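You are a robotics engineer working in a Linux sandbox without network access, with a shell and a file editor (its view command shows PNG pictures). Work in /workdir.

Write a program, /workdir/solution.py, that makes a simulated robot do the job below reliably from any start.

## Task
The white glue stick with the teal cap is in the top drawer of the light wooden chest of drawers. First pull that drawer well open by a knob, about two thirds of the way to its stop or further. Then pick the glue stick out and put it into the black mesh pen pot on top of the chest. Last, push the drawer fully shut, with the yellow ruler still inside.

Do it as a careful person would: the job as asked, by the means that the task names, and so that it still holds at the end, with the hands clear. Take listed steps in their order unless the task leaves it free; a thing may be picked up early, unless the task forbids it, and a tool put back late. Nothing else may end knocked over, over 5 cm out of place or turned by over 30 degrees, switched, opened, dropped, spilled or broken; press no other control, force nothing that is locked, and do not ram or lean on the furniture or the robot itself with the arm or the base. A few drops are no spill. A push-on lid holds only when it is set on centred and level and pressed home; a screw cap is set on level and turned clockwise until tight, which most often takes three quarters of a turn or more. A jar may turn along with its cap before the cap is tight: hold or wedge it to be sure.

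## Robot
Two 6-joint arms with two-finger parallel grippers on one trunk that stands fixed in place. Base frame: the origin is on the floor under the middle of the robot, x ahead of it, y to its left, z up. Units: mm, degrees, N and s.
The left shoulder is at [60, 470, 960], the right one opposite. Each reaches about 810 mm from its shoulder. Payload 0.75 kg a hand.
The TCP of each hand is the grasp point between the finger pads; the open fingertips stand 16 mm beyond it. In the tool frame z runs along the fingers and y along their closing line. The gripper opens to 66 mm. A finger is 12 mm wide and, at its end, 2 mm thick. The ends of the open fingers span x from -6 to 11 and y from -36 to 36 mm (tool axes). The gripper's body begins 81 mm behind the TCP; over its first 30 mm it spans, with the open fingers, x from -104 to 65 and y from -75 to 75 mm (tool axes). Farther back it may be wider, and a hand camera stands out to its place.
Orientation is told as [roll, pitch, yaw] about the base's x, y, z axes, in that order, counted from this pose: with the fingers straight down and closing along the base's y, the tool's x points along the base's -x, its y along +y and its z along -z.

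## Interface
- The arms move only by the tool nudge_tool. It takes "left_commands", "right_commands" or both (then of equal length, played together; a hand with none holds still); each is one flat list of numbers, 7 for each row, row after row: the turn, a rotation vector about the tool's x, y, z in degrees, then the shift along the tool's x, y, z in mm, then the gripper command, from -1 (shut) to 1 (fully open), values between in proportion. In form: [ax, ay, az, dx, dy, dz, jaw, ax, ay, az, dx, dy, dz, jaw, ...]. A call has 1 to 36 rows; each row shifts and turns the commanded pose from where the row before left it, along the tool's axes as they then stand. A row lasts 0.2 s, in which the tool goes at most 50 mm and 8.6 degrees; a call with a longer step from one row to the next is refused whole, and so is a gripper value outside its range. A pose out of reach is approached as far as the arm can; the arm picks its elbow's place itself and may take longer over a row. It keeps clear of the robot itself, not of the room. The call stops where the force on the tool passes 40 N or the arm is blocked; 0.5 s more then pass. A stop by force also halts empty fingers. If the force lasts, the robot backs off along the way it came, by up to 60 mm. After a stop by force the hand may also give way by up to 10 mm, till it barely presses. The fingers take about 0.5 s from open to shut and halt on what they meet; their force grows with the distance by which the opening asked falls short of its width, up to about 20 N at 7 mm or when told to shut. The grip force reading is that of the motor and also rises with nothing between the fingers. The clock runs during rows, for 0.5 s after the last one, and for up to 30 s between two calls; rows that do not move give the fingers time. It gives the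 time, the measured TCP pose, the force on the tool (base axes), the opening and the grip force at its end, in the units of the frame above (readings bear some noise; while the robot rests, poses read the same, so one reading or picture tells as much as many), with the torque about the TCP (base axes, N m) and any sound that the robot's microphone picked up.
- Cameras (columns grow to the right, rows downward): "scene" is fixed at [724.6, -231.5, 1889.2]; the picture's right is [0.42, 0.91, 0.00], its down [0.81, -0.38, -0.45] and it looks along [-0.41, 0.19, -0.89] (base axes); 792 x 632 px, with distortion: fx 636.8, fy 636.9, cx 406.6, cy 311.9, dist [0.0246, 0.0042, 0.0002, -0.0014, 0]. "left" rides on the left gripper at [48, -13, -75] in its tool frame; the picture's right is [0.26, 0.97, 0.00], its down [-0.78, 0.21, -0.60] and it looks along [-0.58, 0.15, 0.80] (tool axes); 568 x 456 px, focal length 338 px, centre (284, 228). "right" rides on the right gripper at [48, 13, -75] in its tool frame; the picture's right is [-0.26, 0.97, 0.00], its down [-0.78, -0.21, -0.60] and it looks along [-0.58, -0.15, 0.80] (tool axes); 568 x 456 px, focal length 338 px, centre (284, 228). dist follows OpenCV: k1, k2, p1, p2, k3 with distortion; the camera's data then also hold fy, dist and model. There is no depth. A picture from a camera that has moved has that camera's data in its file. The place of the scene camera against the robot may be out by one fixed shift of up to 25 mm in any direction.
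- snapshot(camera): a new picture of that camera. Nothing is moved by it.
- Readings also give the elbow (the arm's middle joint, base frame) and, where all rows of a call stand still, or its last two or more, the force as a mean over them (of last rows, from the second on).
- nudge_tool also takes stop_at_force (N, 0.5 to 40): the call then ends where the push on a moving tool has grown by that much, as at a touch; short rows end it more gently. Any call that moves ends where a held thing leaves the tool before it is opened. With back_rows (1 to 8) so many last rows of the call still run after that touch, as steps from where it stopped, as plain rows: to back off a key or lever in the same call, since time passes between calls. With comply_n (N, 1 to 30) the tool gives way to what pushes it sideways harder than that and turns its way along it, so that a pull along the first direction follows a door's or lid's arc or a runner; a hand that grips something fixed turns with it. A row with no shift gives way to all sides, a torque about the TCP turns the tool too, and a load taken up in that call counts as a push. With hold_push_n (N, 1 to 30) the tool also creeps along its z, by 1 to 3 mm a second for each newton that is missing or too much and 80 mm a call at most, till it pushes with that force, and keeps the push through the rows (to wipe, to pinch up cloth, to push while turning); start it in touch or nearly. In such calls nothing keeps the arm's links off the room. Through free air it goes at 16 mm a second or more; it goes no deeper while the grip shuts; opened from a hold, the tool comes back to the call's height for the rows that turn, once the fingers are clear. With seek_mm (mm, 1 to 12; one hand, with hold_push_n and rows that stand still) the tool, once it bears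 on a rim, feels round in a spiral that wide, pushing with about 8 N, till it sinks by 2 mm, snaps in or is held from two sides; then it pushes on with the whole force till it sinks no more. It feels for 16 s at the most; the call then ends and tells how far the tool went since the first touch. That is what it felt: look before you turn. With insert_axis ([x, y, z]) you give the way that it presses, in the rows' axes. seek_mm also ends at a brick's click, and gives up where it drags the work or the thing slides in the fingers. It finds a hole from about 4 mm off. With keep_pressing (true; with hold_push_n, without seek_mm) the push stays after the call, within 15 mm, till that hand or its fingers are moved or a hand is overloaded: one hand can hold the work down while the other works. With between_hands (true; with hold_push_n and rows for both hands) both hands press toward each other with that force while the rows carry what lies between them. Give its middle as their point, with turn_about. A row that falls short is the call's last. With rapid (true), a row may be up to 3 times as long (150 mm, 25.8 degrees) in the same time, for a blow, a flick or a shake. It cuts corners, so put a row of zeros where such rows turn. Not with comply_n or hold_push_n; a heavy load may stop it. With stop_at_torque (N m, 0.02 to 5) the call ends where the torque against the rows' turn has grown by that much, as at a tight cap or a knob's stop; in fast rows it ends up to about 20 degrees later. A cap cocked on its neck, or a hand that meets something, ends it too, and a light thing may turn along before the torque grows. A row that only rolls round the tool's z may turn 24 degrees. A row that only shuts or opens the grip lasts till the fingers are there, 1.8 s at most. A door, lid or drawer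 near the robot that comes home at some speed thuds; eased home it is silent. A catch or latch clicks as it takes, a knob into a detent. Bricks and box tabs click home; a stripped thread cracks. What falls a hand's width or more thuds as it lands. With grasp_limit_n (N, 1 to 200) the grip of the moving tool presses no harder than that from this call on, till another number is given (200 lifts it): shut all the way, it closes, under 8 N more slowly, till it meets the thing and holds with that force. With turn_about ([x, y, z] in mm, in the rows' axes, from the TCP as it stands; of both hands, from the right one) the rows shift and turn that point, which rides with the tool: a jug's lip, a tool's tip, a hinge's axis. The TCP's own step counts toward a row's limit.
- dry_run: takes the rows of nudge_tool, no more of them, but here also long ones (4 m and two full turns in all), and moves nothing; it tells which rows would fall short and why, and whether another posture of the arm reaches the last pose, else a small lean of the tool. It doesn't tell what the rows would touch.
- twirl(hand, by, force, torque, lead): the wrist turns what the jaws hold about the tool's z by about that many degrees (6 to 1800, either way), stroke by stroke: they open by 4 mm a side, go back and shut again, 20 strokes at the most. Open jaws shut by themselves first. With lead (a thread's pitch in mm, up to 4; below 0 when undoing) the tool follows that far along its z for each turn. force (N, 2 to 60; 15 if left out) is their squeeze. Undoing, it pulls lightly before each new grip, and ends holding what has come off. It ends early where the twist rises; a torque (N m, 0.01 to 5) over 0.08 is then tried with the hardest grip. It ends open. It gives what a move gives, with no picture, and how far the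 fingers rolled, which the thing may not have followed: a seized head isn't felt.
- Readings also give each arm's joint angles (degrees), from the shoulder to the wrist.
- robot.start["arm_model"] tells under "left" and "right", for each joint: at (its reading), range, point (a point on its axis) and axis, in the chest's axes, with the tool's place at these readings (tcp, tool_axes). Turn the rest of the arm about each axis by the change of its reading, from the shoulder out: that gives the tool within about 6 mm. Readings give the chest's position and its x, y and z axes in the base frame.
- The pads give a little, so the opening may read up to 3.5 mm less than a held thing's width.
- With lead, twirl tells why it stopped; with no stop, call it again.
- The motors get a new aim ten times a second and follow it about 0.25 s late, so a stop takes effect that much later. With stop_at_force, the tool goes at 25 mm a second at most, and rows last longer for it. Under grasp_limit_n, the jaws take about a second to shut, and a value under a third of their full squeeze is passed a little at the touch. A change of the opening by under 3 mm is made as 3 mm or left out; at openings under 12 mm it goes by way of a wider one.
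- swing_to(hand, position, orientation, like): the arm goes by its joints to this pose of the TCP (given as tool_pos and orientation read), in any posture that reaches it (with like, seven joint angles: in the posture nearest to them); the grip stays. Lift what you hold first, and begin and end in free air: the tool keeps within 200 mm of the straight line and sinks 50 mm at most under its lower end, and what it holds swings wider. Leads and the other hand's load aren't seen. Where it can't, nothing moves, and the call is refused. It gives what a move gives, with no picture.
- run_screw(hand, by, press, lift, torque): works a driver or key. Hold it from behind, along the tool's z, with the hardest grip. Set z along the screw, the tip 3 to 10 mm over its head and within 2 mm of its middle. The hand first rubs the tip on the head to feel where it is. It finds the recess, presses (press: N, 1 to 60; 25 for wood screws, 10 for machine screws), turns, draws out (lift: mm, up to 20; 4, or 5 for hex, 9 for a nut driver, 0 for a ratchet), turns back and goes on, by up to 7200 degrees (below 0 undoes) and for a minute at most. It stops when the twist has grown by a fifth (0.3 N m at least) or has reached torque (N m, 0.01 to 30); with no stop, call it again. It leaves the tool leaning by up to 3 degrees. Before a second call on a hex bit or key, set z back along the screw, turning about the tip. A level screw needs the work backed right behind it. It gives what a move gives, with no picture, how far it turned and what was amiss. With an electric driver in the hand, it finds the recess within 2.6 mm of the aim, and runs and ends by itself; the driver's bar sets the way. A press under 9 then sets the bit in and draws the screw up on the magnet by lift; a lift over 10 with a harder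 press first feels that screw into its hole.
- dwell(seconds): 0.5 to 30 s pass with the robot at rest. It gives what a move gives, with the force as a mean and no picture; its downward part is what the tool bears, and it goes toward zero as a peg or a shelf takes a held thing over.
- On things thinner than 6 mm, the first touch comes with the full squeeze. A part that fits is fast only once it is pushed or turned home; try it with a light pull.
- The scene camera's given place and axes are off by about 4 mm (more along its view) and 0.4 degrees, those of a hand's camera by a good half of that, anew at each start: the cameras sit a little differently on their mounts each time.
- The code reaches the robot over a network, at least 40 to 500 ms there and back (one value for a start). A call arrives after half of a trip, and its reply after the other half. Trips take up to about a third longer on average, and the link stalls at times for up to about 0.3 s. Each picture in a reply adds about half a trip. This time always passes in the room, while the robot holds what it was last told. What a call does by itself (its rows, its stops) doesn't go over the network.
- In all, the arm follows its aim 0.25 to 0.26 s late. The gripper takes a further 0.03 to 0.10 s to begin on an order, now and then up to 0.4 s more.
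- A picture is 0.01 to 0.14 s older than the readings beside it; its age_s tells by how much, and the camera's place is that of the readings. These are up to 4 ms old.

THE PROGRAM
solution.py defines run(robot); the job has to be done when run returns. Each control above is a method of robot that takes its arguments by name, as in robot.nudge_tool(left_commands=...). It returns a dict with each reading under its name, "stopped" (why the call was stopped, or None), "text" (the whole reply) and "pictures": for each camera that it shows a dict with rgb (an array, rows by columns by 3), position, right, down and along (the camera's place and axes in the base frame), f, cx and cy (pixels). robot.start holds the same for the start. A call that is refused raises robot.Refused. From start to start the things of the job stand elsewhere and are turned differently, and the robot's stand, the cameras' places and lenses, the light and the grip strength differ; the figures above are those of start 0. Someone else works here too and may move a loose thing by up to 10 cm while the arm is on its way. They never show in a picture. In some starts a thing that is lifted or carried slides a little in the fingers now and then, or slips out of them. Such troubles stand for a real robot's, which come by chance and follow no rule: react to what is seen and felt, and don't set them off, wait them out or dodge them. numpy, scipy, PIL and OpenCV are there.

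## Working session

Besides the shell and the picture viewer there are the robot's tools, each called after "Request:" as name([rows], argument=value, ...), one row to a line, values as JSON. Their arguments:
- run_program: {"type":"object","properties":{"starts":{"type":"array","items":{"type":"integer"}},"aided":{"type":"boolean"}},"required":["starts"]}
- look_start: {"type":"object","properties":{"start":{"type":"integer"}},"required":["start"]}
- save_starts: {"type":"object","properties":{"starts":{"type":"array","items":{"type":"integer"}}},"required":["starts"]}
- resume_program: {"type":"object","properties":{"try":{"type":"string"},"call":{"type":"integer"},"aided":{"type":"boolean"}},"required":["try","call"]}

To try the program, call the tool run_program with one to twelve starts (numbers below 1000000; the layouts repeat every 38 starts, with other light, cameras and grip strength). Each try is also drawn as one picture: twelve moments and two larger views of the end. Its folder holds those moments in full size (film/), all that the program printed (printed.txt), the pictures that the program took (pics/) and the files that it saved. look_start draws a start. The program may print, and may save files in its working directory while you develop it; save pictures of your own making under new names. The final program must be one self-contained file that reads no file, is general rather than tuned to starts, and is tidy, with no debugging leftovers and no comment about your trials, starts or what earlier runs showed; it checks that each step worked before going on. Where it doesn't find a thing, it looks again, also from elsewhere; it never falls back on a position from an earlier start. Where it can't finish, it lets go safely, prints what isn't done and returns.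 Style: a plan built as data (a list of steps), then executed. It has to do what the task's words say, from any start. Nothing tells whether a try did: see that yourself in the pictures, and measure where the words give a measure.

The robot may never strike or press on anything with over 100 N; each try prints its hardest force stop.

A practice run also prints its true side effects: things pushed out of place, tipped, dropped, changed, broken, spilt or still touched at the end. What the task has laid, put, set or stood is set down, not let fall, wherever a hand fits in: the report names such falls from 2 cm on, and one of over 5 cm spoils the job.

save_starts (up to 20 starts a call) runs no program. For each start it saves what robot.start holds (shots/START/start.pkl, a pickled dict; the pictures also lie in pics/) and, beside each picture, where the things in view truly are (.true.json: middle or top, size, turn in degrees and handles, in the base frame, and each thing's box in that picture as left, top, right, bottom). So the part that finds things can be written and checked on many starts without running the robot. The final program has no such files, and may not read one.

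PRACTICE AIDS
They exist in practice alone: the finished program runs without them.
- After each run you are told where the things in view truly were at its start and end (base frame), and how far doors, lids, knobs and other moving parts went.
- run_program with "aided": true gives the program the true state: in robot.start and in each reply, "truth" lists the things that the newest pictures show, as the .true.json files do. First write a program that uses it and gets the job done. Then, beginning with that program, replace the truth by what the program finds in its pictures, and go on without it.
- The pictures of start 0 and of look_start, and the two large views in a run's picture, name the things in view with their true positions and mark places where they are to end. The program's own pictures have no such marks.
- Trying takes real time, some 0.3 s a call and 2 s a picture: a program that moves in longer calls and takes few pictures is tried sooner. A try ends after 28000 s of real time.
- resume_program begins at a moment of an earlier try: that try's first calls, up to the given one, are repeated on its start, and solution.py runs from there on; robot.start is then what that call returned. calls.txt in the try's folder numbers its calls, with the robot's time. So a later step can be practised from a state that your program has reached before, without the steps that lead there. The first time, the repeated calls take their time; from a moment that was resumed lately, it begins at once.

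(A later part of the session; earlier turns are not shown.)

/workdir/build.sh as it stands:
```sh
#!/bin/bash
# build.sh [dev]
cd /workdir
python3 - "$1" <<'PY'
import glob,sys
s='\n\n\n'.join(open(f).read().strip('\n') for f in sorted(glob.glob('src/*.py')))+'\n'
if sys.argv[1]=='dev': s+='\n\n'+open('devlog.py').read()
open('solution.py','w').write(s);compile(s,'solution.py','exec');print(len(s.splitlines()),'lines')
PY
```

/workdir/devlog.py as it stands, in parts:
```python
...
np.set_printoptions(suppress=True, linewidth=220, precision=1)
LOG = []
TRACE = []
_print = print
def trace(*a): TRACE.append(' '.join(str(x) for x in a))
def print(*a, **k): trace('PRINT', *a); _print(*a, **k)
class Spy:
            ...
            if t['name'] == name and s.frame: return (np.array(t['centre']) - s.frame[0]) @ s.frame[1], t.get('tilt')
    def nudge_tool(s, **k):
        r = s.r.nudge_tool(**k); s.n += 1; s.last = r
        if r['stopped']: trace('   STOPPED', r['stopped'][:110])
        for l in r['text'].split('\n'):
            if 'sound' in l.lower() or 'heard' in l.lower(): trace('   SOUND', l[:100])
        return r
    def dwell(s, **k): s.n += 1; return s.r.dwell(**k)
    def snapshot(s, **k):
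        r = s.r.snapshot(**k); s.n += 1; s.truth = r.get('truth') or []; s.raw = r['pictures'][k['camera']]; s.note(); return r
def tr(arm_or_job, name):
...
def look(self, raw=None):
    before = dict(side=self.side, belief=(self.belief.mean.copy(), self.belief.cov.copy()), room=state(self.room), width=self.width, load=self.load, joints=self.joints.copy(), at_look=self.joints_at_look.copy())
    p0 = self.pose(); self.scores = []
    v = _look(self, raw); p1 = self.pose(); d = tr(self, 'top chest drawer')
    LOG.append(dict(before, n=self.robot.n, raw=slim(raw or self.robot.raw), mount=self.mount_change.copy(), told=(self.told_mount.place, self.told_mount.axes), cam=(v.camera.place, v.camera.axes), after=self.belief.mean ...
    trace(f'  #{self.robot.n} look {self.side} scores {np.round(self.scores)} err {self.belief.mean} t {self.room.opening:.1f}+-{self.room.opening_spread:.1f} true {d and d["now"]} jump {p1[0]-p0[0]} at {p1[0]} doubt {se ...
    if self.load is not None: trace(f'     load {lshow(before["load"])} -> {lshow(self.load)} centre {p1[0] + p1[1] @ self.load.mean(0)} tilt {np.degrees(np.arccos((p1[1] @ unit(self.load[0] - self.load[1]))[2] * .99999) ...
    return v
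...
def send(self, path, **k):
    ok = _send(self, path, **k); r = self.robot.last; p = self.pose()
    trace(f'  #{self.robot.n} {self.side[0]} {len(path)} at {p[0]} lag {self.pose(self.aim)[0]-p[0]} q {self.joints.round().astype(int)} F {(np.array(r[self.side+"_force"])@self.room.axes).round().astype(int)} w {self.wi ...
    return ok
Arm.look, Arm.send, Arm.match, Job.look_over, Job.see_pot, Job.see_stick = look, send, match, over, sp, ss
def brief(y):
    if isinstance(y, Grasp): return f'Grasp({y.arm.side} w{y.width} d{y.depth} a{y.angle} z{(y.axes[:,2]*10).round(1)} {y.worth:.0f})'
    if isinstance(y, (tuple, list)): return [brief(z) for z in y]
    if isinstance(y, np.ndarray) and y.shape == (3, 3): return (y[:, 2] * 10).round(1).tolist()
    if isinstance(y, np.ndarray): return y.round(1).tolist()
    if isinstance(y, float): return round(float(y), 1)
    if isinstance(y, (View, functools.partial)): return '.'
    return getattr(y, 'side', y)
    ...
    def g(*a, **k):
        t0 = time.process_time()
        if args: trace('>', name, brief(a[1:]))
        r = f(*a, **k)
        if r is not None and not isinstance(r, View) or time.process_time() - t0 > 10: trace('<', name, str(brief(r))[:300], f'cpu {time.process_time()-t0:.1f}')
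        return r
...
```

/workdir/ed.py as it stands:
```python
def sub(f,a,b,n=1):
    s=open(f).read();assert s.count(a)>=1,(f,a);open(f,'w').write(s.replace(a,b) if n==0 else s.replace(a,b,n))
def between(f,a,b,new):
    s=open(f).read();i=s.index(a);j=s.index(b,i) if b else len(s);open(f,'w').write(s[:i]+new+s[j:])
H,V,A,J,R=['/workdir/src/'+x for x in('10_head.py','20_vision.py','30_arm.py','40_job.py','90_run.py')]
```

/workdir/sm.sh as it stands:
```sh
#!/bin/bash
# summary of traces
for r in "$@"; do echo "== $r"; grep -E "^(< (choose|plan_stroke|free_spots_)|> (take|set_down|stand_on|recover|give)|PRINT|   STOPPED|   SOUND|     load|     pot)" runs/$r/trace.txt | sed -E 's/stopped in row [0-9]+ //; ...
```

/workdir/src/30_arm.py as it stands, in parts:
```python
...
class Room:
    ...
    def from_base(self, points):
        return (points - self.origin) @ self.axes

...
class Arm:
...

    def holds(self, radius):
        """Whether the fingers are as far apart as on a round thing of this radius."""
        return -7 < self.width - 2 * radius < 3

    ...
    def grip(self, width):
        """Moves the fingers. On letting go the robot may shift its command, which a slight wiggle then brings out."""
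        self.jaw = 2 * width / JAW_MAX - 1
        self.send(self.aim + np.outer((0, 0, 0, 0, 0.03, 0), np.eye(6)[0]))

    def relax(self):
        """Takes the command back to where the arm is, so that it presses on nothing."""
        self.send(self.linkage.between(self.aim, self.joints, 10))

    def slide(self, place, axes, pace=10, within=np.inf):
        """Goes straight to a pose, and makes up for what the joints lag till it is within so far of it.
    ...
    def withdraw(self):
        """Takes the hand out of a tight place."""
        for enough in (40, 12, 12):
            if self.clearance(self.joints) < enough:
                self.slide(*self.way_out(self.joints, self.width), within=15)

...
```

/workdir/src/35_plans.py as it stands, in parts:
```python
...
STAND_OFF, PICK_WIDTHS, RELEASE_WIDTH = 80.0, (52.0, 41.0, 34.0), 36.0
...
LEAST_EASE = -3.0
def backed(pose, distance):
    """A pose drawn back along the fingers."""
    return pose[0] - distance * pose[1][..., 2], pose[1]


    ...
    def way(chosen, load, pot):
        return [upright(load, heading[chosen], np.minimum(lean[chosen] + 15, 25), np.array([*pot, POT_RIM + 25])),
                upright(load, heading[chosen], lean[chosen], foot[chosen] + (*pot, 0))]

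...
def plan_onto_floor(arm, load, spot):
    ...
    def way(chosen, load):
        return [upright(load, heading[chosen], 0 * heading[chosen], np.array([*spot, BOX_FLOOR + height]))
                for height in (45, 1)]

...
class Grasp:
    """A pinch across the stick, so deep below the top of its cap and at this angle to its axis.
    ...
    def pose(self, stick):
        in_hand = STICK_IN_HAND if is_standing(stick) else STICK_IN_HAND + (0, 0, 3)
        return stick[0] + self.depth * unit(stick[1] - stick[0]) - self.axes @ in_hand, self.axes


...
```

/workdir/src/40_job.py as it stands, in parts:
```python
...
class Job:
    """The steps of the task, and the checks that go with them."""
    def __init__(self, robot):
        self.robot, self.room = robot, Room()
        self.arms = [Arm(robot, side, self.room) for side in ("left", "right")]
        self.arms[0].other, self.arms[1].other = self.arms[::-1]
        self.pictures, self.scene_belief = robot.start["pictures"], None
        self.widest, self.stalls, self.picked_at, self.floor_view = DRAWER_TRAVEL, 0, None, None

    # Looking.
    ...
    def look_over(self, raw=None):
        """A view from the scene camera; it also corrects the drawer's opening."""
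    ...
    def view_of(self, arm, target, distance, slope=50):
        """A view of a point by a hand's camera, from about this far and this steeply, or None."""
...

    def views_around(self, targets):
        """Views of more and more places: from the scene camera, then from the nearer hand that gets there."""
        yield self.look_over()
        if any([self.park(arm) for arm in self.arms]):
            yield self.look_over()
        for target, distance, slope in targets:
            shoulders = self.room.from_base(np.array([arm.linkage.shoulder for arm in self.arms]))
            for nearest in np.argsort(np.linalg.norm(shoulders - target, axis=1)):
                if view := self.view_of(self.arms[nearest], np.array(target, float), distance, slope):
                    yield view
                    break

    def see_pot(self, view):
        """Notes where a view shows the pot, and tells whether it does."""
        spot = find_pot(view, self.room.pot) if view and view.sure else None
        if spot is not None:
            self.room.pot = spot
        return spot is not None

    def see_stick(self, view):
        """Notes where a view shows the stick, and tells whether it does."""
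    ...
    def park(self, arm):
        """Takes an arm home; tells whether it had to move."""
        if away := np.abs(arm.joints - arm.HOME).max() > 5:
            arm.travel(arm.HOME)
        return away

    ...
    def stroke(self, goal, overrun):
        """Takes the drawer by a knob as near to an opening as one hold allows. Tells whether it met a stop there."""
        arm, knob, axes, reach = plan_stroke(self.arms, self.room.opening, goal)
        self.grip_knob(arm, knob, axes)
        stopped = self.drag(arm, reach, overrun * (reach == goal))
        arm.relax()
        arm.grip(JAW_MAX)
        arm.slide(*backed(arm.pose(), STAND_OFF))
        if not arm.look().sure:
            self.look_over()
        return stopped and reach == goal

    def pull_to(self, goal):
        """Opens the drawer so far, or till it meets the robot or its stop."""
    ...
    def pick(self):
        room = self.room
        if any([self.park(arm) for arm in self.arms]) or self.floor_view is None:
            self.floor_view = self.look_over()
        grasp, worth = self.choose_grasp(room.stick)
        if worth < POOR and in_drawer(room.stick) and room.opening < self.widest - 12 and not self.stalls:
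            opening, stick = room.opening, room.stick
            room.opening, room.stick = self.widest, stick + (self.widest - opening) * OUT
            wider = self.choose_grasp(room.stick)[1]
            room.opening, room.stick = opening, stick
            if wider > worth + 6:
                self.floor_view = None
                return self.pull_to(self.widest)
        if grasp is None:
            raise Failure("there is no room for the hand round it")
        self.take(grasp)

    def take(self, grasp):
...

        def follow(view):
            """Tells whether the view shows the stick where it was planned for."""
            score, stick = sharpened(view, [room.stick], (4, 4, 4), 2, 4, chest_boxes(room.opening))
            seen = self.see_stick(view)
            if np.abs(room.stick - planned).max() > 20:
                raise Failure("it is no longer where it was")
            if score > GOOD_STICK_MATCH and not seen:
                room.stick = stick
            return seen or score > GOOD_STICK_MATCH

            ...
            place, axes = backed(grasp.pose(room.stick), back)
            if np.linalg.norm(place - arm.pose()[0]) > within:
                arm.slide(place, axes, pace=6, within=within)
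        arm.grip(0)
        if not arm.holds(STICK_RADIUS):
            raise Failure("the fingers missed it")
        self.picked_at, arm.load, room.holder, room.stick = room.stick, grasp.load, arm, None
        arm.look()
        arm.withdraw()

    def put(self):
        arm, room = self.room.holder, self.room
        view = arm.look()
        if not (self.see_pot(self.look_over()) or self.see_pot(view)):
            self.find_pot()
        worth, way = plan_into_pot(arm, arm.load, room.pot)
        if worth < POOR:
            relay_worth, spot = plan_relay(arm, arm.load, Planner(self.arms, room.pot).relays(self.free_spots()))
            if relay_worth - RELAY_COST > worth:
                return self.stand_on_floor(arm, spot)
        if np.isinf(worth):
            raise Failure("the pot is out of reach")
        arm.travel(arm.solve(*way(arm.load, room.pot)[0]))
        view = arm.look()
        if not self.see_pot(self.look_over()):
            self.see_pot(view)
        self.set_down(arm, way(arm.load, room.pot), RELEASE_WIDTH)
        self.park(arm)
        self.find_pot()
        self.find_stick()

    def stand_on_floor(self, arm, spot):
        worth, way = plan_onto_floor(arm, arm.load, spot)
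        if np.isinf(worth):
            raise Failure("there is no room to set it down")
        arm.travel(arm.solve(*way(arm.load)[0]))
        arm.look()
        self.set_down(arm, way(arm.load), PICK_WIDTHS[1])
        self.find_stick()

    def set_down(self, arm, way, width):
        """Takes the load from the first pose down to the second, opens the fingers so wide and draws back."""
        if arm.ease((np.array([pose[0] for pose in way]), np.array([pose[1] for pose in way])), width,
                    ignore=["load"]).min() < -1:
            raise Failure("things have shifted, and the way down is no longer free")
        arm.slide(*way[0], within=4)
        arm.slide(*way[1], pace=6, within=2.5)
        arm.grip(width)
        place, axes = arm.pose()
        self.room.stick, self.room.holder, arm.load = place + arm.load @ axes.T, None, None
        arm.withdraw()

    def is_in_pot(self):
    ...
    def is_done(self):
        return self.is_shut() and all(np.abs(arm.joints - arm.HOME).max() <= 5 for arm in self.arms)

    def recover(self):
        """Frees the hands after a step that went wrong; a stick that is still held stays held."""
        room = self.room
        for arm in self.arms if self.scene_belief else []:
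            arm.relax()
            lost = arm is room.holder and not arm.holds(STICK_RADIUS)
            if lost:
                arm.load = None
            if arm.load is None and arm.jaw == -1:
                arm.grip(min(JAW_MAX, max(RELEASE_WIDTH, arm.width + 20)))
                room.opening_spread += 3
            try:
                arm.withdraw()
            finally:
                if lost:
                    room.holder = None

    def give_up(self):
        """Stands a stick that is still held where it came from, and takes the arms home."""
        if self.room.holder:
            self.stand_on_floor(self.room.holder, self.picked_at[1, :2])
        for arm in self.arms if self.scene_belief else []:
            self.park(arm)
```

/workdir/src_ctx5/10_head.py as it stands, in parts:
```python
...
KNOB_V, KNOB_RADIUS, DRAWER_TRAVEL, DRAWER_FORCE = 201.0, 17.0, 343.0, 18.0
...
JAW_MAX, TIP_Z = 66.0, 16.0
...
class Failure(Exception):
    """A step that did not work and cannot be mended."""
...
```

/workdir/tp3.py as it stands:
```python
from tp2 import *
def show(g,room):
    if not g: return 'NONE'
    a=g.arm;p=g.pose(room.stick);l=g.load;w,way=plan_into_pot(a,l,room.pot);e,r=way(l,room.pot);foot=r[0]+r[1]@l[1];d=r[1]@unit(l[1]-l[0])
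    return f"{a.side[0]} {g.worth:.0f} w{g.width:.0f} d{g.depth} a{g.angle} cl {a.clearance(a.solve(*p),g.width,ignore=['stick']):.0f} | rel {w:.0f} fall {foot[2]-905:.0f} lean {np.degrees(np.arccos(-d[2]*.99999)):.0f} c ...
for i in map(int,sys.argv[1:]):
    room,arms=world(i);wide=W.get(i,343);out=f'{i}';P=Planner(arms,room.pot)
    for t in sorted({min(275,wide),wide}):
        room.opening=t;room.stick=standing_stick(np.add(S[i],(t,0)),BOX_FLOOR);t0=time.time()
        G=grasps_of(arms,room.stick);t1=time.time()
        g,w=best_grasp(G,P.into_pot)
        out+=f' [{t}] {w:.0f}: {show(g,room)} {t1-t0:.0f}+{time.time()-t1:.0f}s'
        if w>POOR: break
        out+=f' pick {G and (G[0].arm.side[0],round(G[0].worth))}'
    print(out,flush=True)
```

```bash
cd /workdir; python3 - <<'E'
from ed import *
P='/workdir/src/35_plans.py'
sub(J,'''        self.widest, self.stalls, self.picked_at, self.floor_view = DRAWER_TRAVEL, 0, None, None
''','''        self.widest, self.stalls = DRAWER_TRAVEL, 0
        self.picked_at, self.floor_view, self.hidden_pot = None, None, None
''')
sub(J,'''        if away := np.abs(arm.joints - arm.HOME).max() > 5:
''','''        if away := not arm.is_home():
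''')
sub(J,'''all(np.abs(arm.joints - arm.HOME).max() <= 5 for arm in self.arms)''','''all(arm.is_home() for arm in self.arms)''')
sub(A,'''    def holds(self, radius):''','''    def is_home(self):
        return np.abs(self.joints - self.HOME).max() < 5

    def holds(self, radius):''')
sub(J,'''            if wider > worth + 6:
                self.floor_view = None
                return self.pull_to(self.widest)
        if grasp is None:
            raise Failure("there is no room for the hand round it")
''','''            if grasp is None or wider > worth + 6:
                self.floor_view = None
                return self.pull_to(self.widest)
        if grasp is None:
            any(self.see_stick(view) for view in self.close_views([(room.stick.mean(0), 260, 50)]))
            raise Failure("there is no room for the hand round it")
''')
between(J,'    def views_around(','    def see_pot(','''    def close_views(self, targets):
        """Views of targets, each with a distance and a slope, by the nearer hand that gets there."""
        for target, distance, slope in targets:
            shoulders = self.room.from_base(np.array([arm.linkage.shoulder for arm in self.arms]))
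            for nearest in np.argsort(np.linalg.norm(shoulders - target, axis=1)):
                if view := self.view_of(self.arms[nearest], np.array(target, float), distance, slope):
                    yield view
                    break

    def views_around(self, targets):
        """Views of more and more places: from the scene camera, then from the hands."""
        yield self.look_over()
        if any([self.park(arm) for arm in self.arms]):
            yield self.look_over()
        yield from self.close_views(targets)

''')
sub(J,'''            follow(view)
        arm.grip(grasp.width)
''','''            follow(view)
        grasp = Grasp(arm, grasp.width, grasp.depth, grasp.angle, room.stick)
        if np.isinf(grasp.worth):
            raise Failure("seen from close by, there is no room for that grasp")
        arm.grip(grasp.width)
''')
sub(J,'''        if not self.see_pot(self.look_over()):
            self.see_pot(view)
        self.set_down(arm, way(arm.load, room.pot), RELEASE_WIDTH)
''','''        if not (self.see_pot(self.look_over()) or self.see_pot(view)):
            # The arm may be hiding it: it counts as there once it shows at the same spot with the arm away.
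            if self.hidden_pot is None or np.linalg.norm(room.pot - self.hidden_pot) > 6:
                self.hidden_pot = room.pot
                return self.park(arm)
        self.set_down(arm, way(arm.load, room.pot), RELEASE_WIDTH, within=4)
''')
sub(J,'self.set_down(arm, way(arm.load), PICK_WIDTHS[1])','self.set_down(arm, way(arm.load), PICK_WIDTHS[1], within=6)')
sub(J,'def set_down(self, arm, way, width):','def set_down(self, arm, way, width, within):')
sub(J,'ignore=["load"]).min() < -1:','ignore=["load"]).min() < LEAST_EASE - 1:')
sub(J,'''        arm.slide(*way[0], within=4)
        arm.slide(*way[1], pace=6, within=2.5)
        arm.grip(width)
        place, axes = arm.pose()
        self.room.stick, self.room.holder, arm.load = place + arm.load @ axes.T, None, None
        arm.withdraw()
''','''        arm.slide(*way[0], within=6)
        arm.slide(*way[1], pace=6, within=within)
        place, axes = arm.pose()
        self.room.stick, self.room.holder, arm.load = place + arm.load @ axes.T, None, None
        arm.grip(width)
        arm.withdraw()
''')
between(J,'    def recover(self','    def give_up(','''    def recover(self):
        """Frees the hands after a step that went wrong; a stick that is still held stays held."""
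        room = self.room
        try:
            for arm in self.arms if self.scene_belief else []:
                if arm.load is None and arm.jaw == -1:
                    arm.relax()
                    arm.grip(min(JAW_MAX, max(RELEASE_WIDTH, arm.width + 20)))
                    room.opening_spread += 3
                arm.withdraw()
        finally:
            if room.holder and room.holder.load is None:
                room.holder = None

''')
sub(J,'''        arm.slide(*backed(arm.pose(), STAND_OFF))
        if not arm.look().sure:''','''        arm.withdraw()
        if not arm.look().sure:''')
sub(P,'for height in (45, 1)]','for height in (45, 2)]')
sub('/workdir/devlog.py','''        for l in r['text'].split('\\n'):
            if 'sound' in l.lower() or 'heard' in l.lower(): trace('   SOUND', l[:100])
''','''        for l in r['text'].split('\\n'):
            if not l.startswith(('time', 'left', 'right', 'chest', 'stop')): trace('   SOUND', l[:160])
''')
sub('/workdir/devlog.py','''q {self.joints.round().astype(int)} F''','''q {self.joints.round().astype(int)} off {self.aim-self.joints} F''')
E
./build.sh dev; sed -n '/def stroke/,/def pull_to/p' src/40_job.py
```

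```text
1725 lines
    def stroke(self, goal, overrun):
        """Takes the drawer by a knob as near to an opening as one hold allows. Tells whether it met a stop there."""
        arm, knob, axes, reach = plan_stroke(self.arms, self.room.opening, goal)
        self.grip_knob(arm, knob, axes)
        stopped = self.drag(arm, reach, overrun * (reach == goal))
        arm.relax()
        arm.grip(JAW_MAX)
        arm.withdraw()
        if not arm.look().sure:
            self.look_over()
        return stopped and reach == goal

    def pull_to(self, goal):
```

```bash
cd /workdir; python3 - <<'E'
from ed import *
sub(J,'''        arm.grip(JAW_MAX)
        arm.withdraw()
        if not arm.look().sure:''','''        arm.grip(JAW_MAX)
        arm.slide(*backed(arm.pose(), 45))
        arm.withdraw()
        if not arm.look().sure:''')
sub('/workdir/devlog.py','''    def nudge_tool(s, **k):
        r = s.r.nudge_tool(**k); s.n += 1; s.last = r
''','''    def nudge_tool(s, **k):
        if SAB[0] is not None and SAB[1] and len(next(iter(k.values()))) > 56:
            (key, rows), = k.items(); n = max(1, int(len(rows) / 7 * SAB[0])); SAB[0] = None
            s.r.nudge_tool(**{key: rows[:7 * n]}); s.n += 1
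            r = s.last = dict(s.r.nudge_tool(**{key: [0, 0, 0, 0, 0, 0, 0.2] * 4 + [0, 0, 0, 0, 0, 0, -1] * 4}), stopped='the held thing left the tool'); s.n += 1
            trace('SABOTAGE'); return r
        r = s.r.nudge_tool(**k); s.n += 1; s.last = r
''')
sub('/workdir/devlog.py','LOG = []\n','LOG = []\nSAB = [None, False]\n')
sub('/workdir/devlog.py','def brief(y):','''_put = Job.put
def put(self):
    SAB[1] = True
    try: return _put(self)
    finally: SAB[1] = False
Job.put = put
def brief(y):''')
sub('/workdir/devlog.py','''        return r
    return g
''','''        return r
    g.__name__ = name
    return g
''')
sub('/workdir/devlog.py','''    def dwell(s''','''    def dwell(s''')
E
grep -n "PLAN = \[Step" devlog.py; ./build.sh dev; OMP_NUM_THREADS=1 python3 tp3.py 15 12 19
```

```text
91:PLAN = [Step(s.name, getattr(Job, s.act.__name__), s.is_done) for s in PLAN]
1739 lines
15 [275] -inf: NONE 1+0s pick [] [343] -92: l -45 w52 d13 a-25 cl 0 | rel -47 fall 36 lean 20 cl 12 el 32 34 1+0s pick ('l', -32)
12 [275] -52: l -28 w52 d13 a35 cl 3 | rel -24 fall 22 lean 10 cl 8 el 61 41 1+0s pick ('l', -16) [343] -52: l -28 w52 d13 a35 cl 3 | rel -24 fall 22 lean 10 cl 8 el 61 41 1+0s pick ('l', -16)
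19 [275] -58: l -46 w34 d13 a35 cl 1 | rel -12 fall 15 lean 0 cl 8 el 54 32 1+0s pick ('l', -43) [343] -58: l -46 w34 d13 a35 cl 1 | rel -12 fall 15 lean 0 cl 8 el 54 32 2+0s pick ('l', -43)
```

Request:
run_program(starts=[15,10,23,16,18,20], aided=true)

```text
start 15: the program ran to its end; ended at 293 s after 125 calls; force stops 3, the hardest at 40 N; side effects: none; picture: runs/025_start15/film.png
truly, at the start (base frame, mm): top chest drawer middle [888.0, 181.0, 767.0], slid to 0.0 (shut 0.0, open 343.0); pen pot middle [725.0, 194.0, 949.0], turned -152.0 degrees
truly, at the end (base frame, mm): top chest drawer middle [888.0, 181.0, 767.0], slid to -0.0 (shut 0.0, open 343.0); glue stick middle [718.0, 193.0, 954.0], turned 37.0 degrees; pen pot middle [725.0, 194.0, 949.0], turned -152.0 degrees
truly, parts that move: top chest drawer slides from 0 (shut) to 343 (open) mm: 0 at the start, 0 to 343 on the way, -0 at the end; desk fan speed dial turns from 0 (shut) to 120 (open) degrees: 0 at the start, 0 to 0 on the way, 0 at the end; dial turns from 0 (shut) to 355 (open) degrees: 0 at the start, 0 to 0 on the way, 0 at the end; second chest drawer slides from 0 (shut) to 343 (open) mm: 0 at the start, 0 to 0 on the way, 0 at the end; desk fan vanes turns from 0 (shut) to 180 (open) degrees: 0 at the start, 0 to 0 on the way, 0 at the end
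Done.

start 10: the program ran to its end; ended at 236 s after 90 calls; force stops 1, the hardest at 40 N; side effects: none; picture: runs/025_start10/film.png
truly, at the start (base frame, mm): top chest drawer middle [853.0, 146.0, 767.0], slid to 0.0 (shut 0.0, open 343.0); pen pot middle [707.0, 158.0, 949.0], turned -95.0 degrees
truly, at the end (base frame, mm): top chest drawer middle [853.0, 146.0, 767.0], slid to 0.0 (shut 0.0, open 343.0); glue stick middle [711.0, 159.0, 952.0], turned -176.0 degrees; pen pot middle [707.0, 159.0, 949.0], turned -95.0 degrees
truly, parts that move: top chest drawer slides from 0 (shut) to 343 (open) mm: 0 at the start, 0 to 277.4 on the way, 0 at the end; desk fan speed dial turns from 0 (shut) to 120 (open) degrees: 0 at the start, 0 to 0 on the way, 0 at the end; dial turns from 0 (shut) to 355 (open) degrees: 0 at the start, 0 to 0 on the way, 0 at the end; second chest drawer slides from 0 (shut) to 343 (open) mm: 0 at the start, 0 to 0 on the way, 0 at the end; desk fan vanes turns from 0 (shut) to 180 (open) degrees: 0 at the start, 0 to 0 on the way, 0 at the end
Done.

start 23: the program ran to its end; ended at 431 s after 178 calls; force stops 1, the hardest at 40 N; side effects: none; picture: runs/025_start23/film.png
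truly, at the start (base frame, mm): top chest drawer middle [888.0, 110.0, 767.0], slid to 0.0 (shut 0.0, open 343.0); pen pot middle [653.0, 190.0, 949.0], turned 49.0 degrees
truly, at the end (base frame, mm): top chest drawer middle [888.0, 110.0, 767.0], slid to -0.0 (shut 0.0, open 343.0); glue stick middle [651.0, 192.0, 952.0], turned 50.0 degrees; pen pot middle [653.0, 190.0, 949.0], turned 49.0 degrees
truly, parts that move: top chest drawer slides from 0 (shut) to 343 (open) mm: 0 at the start, 0 to 343 on the way, -0 at the end; desk fan speed dial turns from 0 (shut) to 120 (open) degrees: 0 at the start, 0 to 0 on the way, 0 at the end; dial turns from 0 (shut) to 355 (open) degrees: 0 at the start, 0 to 0 on the way, 0 at the end; second chest drawer slides from 0 (shut) to 343 (open) mm: 0 at the start, 0 to 0 on the way, 0 at the end; desk fan vanes turns from 0 (shut) to 180 (open) degrees: 0 at the start, 0 to 0 on the way, 0 at the end
pick the glue stick out: it is no longer where it was
pick the glue stick out: there is no room for the hand round it
Done.

start 16: the program ran to its end; ended at 285 s after 120 calls; force stops 3, the hardest at 40 N; side effects: none; picture: runs/025_start16/film.png
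truly, at the start (base frame, mm): top chest drawer middle [782.0, 146.0, 767.0], slid to 0.0 (shut 0.0, open 343.0); pen pot middle [556.0, 226.0, 949.0], turned 78.0 degrees; desk fan vanes middle [666.0, 340.0, 1165.0], turned to 0.0 degrees (shut 0.0, open 180.0)
truly, at the end (base frame, mm): top chest drawer middle [782.0, 146.0, 767.0], slid to -0.0 (shut 0.0, open 343.0); glue stick middle [555.0, 231.0, 952.0], turned -7.0 degrees; pen pot middle [556.0, 226.0, 949.0], turned 78.0 degrees; desk fan vanes middle [666.0, 340.0, 1165.0], turned to 0.0 degrees (shut 0.0, open 180.0); desk fan speed dial middle [645.0, 320.0, 947.0], turned to 0.0 degrees (shut 0.0, open 120.0); desk fan middle [695.0, 370.0, 1099.0], turned -45.0 degrees
truly, parts that move: top chest drawer slides from 0 (shut) to 343 (open) mm: 0 at the start, 0 to 274.3 on the way, -0 at the end; desk fan vanes turns from 0 (shut) to 180 (open) degrees: 0 at the start, 0 to 0 on the way, 0 at the end; desk fan speed dial turns from 0 (shut) to 120 (open) degrees: 0 at the start, 0 to 0 on the way, 0 at the end; dial turns from 0 (shut) to 355 (open) degrees: 0 at the start, 0 to 0 on the way, 0 at the end; second chest drawer slides from 0 (shut) to 343 (open) mm: 0 at the start, 0 to 0 on the way, 0 at the end
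Done.

start 18: the program ran to its end; ended at 204 s after 79 calls; force stops 1, the hardest at 40 N; side effects: none; picture: runs/025_start18/film.png
truly, at the start (base frame, mm): top chest drawer middle [888.0, 181.0, 767.0], slid to 0.0 (shut 0.0, open 343.0); pen pot middle [658.0, 252.0, 949.0], turned -123.0 degrees
truly, at the end (base frame, mm): top chest drawer middle [888.0, 181.0, 767.0], slid to -0.0 (shut 0.0, open 343.0); glue stick middle [656.0, 253.0, 952.0], turned 82.0 degrees; pen pot middle [658.0, 252.0, 949.0], turned -123.0 degrees
truly, parts that move: top chest drawer slides from 0 (shut) to 343 (open) mm: 0 at the start, 0 to 276 on the way, -0 at the end; desk fan speed dial turns from 0 (shut) to 120 (open) degrees: 0 at the start, 0 to 0 on the way, 0 at the end; dial turns from 0 (shut) to 355 (open) degrees: 0 at the start, 0 to 0 on the way, 0 at the end; second chest drawer slides from 0 (shut) to 343 (open) mm: 0 at the start, 0 to 0 on the way, 0 at the end; desk fan vanes turns from 0 (shut) to 180 (open) degrees: 0 at the start, 0 to 0 on the way, 0 at the end
Done.

start 20: the program ran to its end; ended at 331 s after 134 calls; force stops 1, the hardest at 40 N; side effects: none; picture: runs/025_start20/film.png
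truly, at the start (base frame, mm): top chest drawer middle [924.0, 146.0, 767.0], slid to 0.0 (shut 0.0, open 343.0); pen pot middle [661.0, 281.0, 949.0], turned -86.0 degrees
truly, at the end (base frame, mm): top chest drawer middle [924.0, 146.0, 767.0], slid to -0.0 (shut 0.0, open 343.0); glue stick middle [662.0, 322.0, 952.0], turned 50.0 degrees; pen pot middle [666.0, 324.0, 949.0], turned -82.0 degrees
truly, parts that move: top chest drawer slides from 0 (shut) to 343 (open) mm: 0 at the start, 0 to 271.4 on the way, -0 at the end; desk fan speed dial turns from 0 (shut) to 120 (open) degrees: 0 at the start, 0 to 0 on the way, 0 at the end; dial turns from 0 (shut) to 355 (open) degrees: 0 at the start, 0 to 0 on the way, 0 at the end; second chest drawer slides from 0 (shut) to 343 (open) mm: 0 at the start, 0 to 0 on the way, 0 at the end; desk fan vanes turns from 0 (shut) to 180 (open) degrees: 0 at the start, 0 to 0 on the way, 0 at the end
Done.
```

```bash
cd /workdir; W=170 ./sm.sh 025_start20 025_start23 025_start15| grep -v "plan_stroke\|click"; cat > offs.py <<'E'
import re,sys,glob,numpy as np
np.set_printoptions(suppress=True,precision=1)
O=[]
for f in glob.glob('runs/0%s*/trace.txt'%sys.argv[1]):
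    for l in open(f):
        m=re.search(r'off \[([^\]]*)\].* w ([\d.]+)',l)
        if m and not 27<float(m[2])<33: O.append(list(map(float,m[1].split())))
O=np.array(O);print(len(O));print(np.percentile(O,[0,1,5,50,95,99,100],axis=0))
E
python3 offs.py 25
```

```text
== 025_start20
     pot True [ -76.6 -281.3] true ([ -80.3, -281.1,  949. ]), 0)
< choose_grasp ['Grasp(left w41.0 d13 a-30 z[-4.8 -1.3 -8.7] -17)', -25.8] cpu 1.7
> take ['Grasp(left w41.0 d13 a-30 z[-4.8 -1.3 -8.7] -17)']
     load [-4.   0.  -7.3] ang -30 -> [-2.  -0.  -7.3] ang -29 centre [  64.6 -299.4  783.4] tilt 1 true ([  66.8, -298. ,  779. ]), 0)
     load [-2.  -0.  -7.3] ang -29 -> [-2.3 -0.  -7.1] ang -29 centre [  84.5 -322.9  926.4] tilt 26 true ([  83.1, -318.6,  925. ]), 26)
     pot True [ -77.2 -280.7] true ([ -80.3, -281.1,  949. ]), 0)
     load [-2.3 -0.  -7.1] ang -29 -> [-1.9 -0.  -7.5] ang -29 centre [ -70.2 -287.2 1048.1] tilt 13 true ([ -71.8, -282.5, 1045. ]), 11)
     pot False [ -77.2 -280.7] true ([-114.2, -307.9,  949. ]), 0)
     pot False [ -77.2 -280.7] true ([-114.2, -307.9,  949. ]), 0)
     load [-1.9 -0.  -7.5] ang -29 -> [-2.  -0.  -7.9] ang -29 centre [  56.2 -683.4 1120. ] tilt 31 true ([  53.4, -682. , 1118. ]), 33)
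     pot True [-111.3 -308.3] true ([-114.2, -307.9,  949. ]), 0)
     load [-2.  -0.  -7.9] ang -29 -> [-1.9 -0.  -7.1] ang -29 centre [-100.2 -321.8 1061.8] tilt 19 true ([-102.2, -318.6, 1063. ]), 18)
     pot True [-111.3 -308.3] true ([-114.2, -307.9,  949. ]), 0)
> set_down ['left', [[[-89.0, -327.0, 1108.0], [-5.8, 4.8, -6.6]], [[-106.6, -312.2, 1009.6], [-4.3, 3.6, -8.3]]], 36.0]
     pot True [-111.7 -308.1] true ([-114.2, -307.9,  949. ]), 0)
   STOPPED (left hand): the force on the tool passed its limit at 40 N 
     pot True [-111.  -308.5] true ([-114.2, -307.9,  949. ]), 0)
PRINT Done.
== 025_start23
     pot True [ -57.  -224.4] true ([ -60.1, -222.7,  949. ]), 0)
< choose_grasp [None, -inf] cpu 0.6
< choose_grasp ['Grasp(right w52.0 d18 a-15 z[-2.2  1.3 -9.7] -11)', -66.0] cpu 3.5
   STOPPED (right hand): the force on the tool passed its limit at 40 N 
< choose_grasp ['Grasp(right w52.0 d13 a-20 z[-2.6  2.2 -9.4] -20)', -79.6] cpu 3.7
> take ['Grasp(right w52.0 d13 a-20 z[-2.6  2.2 -9.4] -20)']
PRINT pick the glue stick out: it is no longer where it was
> recover []
< choose_grasp [None, -inf] cpu 0.6
PRINT pick the glue stick out: there is no room for the hand round it
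> recover []
< choose_grasp ['Grasp(right w52.0 d18 a-20 z[-3.4  0.6 -9.4] -6)', -52.1] cpu 5.0
> take ['Grasp(right w52.0 d18 a-20 z[-3.4  0.6 -9.4] -6)']
     load [ -3.7   0.  -12.9] ang -20 -> [ -0.6  -0.  -21.8] ang -19 centre [208.3 -54.9 794.4] tilt 2 true ([207.2, -58.7, 779. ]), 1)
     load [ -0.6  -0.  -21.8] ang -19 -> [ -0.6   0.  -21.8] ang -19 centre [210.6 -47.7 898.1] tilt 20 true ([205.1, -43.8, 887. ]), 20)
     pot True [ -58.3 -225.7] true ([ -60.1, -222.7,  949. ]), 0)
> stand_on_floor ['right', [196.5, -180.0]]
     load [ -0.6   0.  -21.8] ang -19 -> [ -0.7   0.  -21.5] ang -19 centre [ 197.5 -177.7  815.6] tilt 1 true ([ 192.3, -171.1,  803. ]), 3)
> set_down ['right', [[[191.1, -183.1, 851.4], [-2.8, -1.6, -9.5]], [[191.1, -183.1, 808.4], [-2.8, -1.6, -9.5]]], 41.0]
< choose_grasp ['Grasp(left w52.0 d13 a-40 z[ 1.1  6.3 -7.7] -10)', -22.2] cpu 2.0
> take ['Grasp(left w52.0 d13 a-40 z[ 1.1  6.3 -7.7] -10)']
     load [-5.9 -0.  -6. ] ang -40 -> [-6.7  0.  -3.1] ang -43 centre [ 190.5 -181.3  780. ] tilt 3 true ([ 191.6, -177.5,  779. ]), 1)
     load [-6.7  0.  -3.1] ang -43 -> [-6.7  0.  -3.2] ang -43 centre [ 181.3 -234.6  841.9] tilt 3 true ([ 181.7, -231.2,  840. ]), 1)
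     pot True [ -58.1 -225.5] true ([ -60.1, -222.7,  949. ]), 0)
     load [-6.7  0.  -3.2] ang -43 -> [-6.8  0.  -3.3] ang -43 centre [ -52.6 -229.8 1064.7] tilt 3 true ([ -56.6, -226.3, 1062. ]), 7)
     pot True [ -58.3 -226.1] true ([ -60.1, -222.7,  949. ]), 0)
> set_down ['left', [[[-54.7, -235.9, 1112.3], [-2.6, 7.0, -6.6]], [[-60.0, -221.4, 1009.0], [-1.9, 5.2, -8.4]]], 36.0]
     pot True [ -58.3 -225.8] true ([ -60.1, -222.7,  949. ]), 0)
   STOPPED (left hand): the force on the tool changed by as much as was asked; the commanded pose now li
     pot True [ -57.3 -224.5] true ([ -60.1, -222.7,  949. ]), 0)
PRINT Done.
== 025_start15
     pot True [ -61.3 -125.4] true ([ -63.6, -124.5,  949. ]), 0)
   STOPPED (left hand): the force on the tool passed its limit at 40 N 
< choose_grasp [None, -inf] cpu 0.9
< choose_grasp ['Grasp(left w41.0 d13 a-25 z[-1.1 -4.1 -9.1] -47)', -88.5] cpu 5.3
   STOPPED (right hand): the force on the tool passed its limit at 40 N 
< choose_grasp ['Grasp(left w41.0 d18 a25 z[-1.1 -4.1 -9.1] -31)', -83.6] cpu 6.1
> take ['Grasp(left w41.0 d18 a25 z[-1.1 -4.1 -9.1] -31)']
     load [ 10.1   0.  -12.3] ang 25 -> [ 11.3   0.  -11.7] ang 25 centre [  67.9 -330.9  782.4] tilt 0 true ([  66.5, -326.7,  779. ]), 1)
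     load [ 11.3   0.  -11.7] ang 25 -> [ 11.8   0.  -11.3] ang 32 centre [  81.6 -292.   874.8] tilt 24 true ([  77.1, -292. ,  870. ]), 17)
     pot True [ -61.8 -124.7] true ([ -63.6, -124.5,  949. ]), 0)
     load [ 11.8   0.  -11.3] ang 32 -> [ 11.9   0.  -11.4] ang 33 centre [ -45.8 -140.8 1067.9] tilt 23 true ([ -51.6, -133.6, 1069. ]), 31)
     pot True [ -61.9 -124.4] true ([ -63.6, -124.5,  949. ]), 0)
> set_down ['left', [[[-37.7, -153.2, 1094.8], [-5.4, 6.5, -5.3]], [[-46.9, -142.2, 1015.8], [-5.1, 6.1, -6.0]]], 36.0]
     pot True [ -61.7 -125.4] true ([ -63.6, -124.5,  949. ]), 0)
   STOPPED (left hand): the force on the tool passed its limit at 40 N 
     pot True [ -60.9 -125.9] true ([ -63.6, -124.5,  949. ]), 0)
PRINT Done.
352
[[-0.9 -4.  -1.8 -1.9 -1.4 -1.9]
 [-0.5 -3.5 -1.7 -1.4 -1.1 -1.2]
 [-0.3 -3.  -1.1 -1.1 -0.8 -0.5]
 [ 0.1 -0.6  0.2 -0.1 -0.   0.2]
 [ 1.   0.5  1.4  0.9  0.8  1.1]
 [ 1.6  1.1  1.7  1.3  1.   1.9]
 [ 2.8  2.8  2.1  1.8  1.4  2.5]]
```

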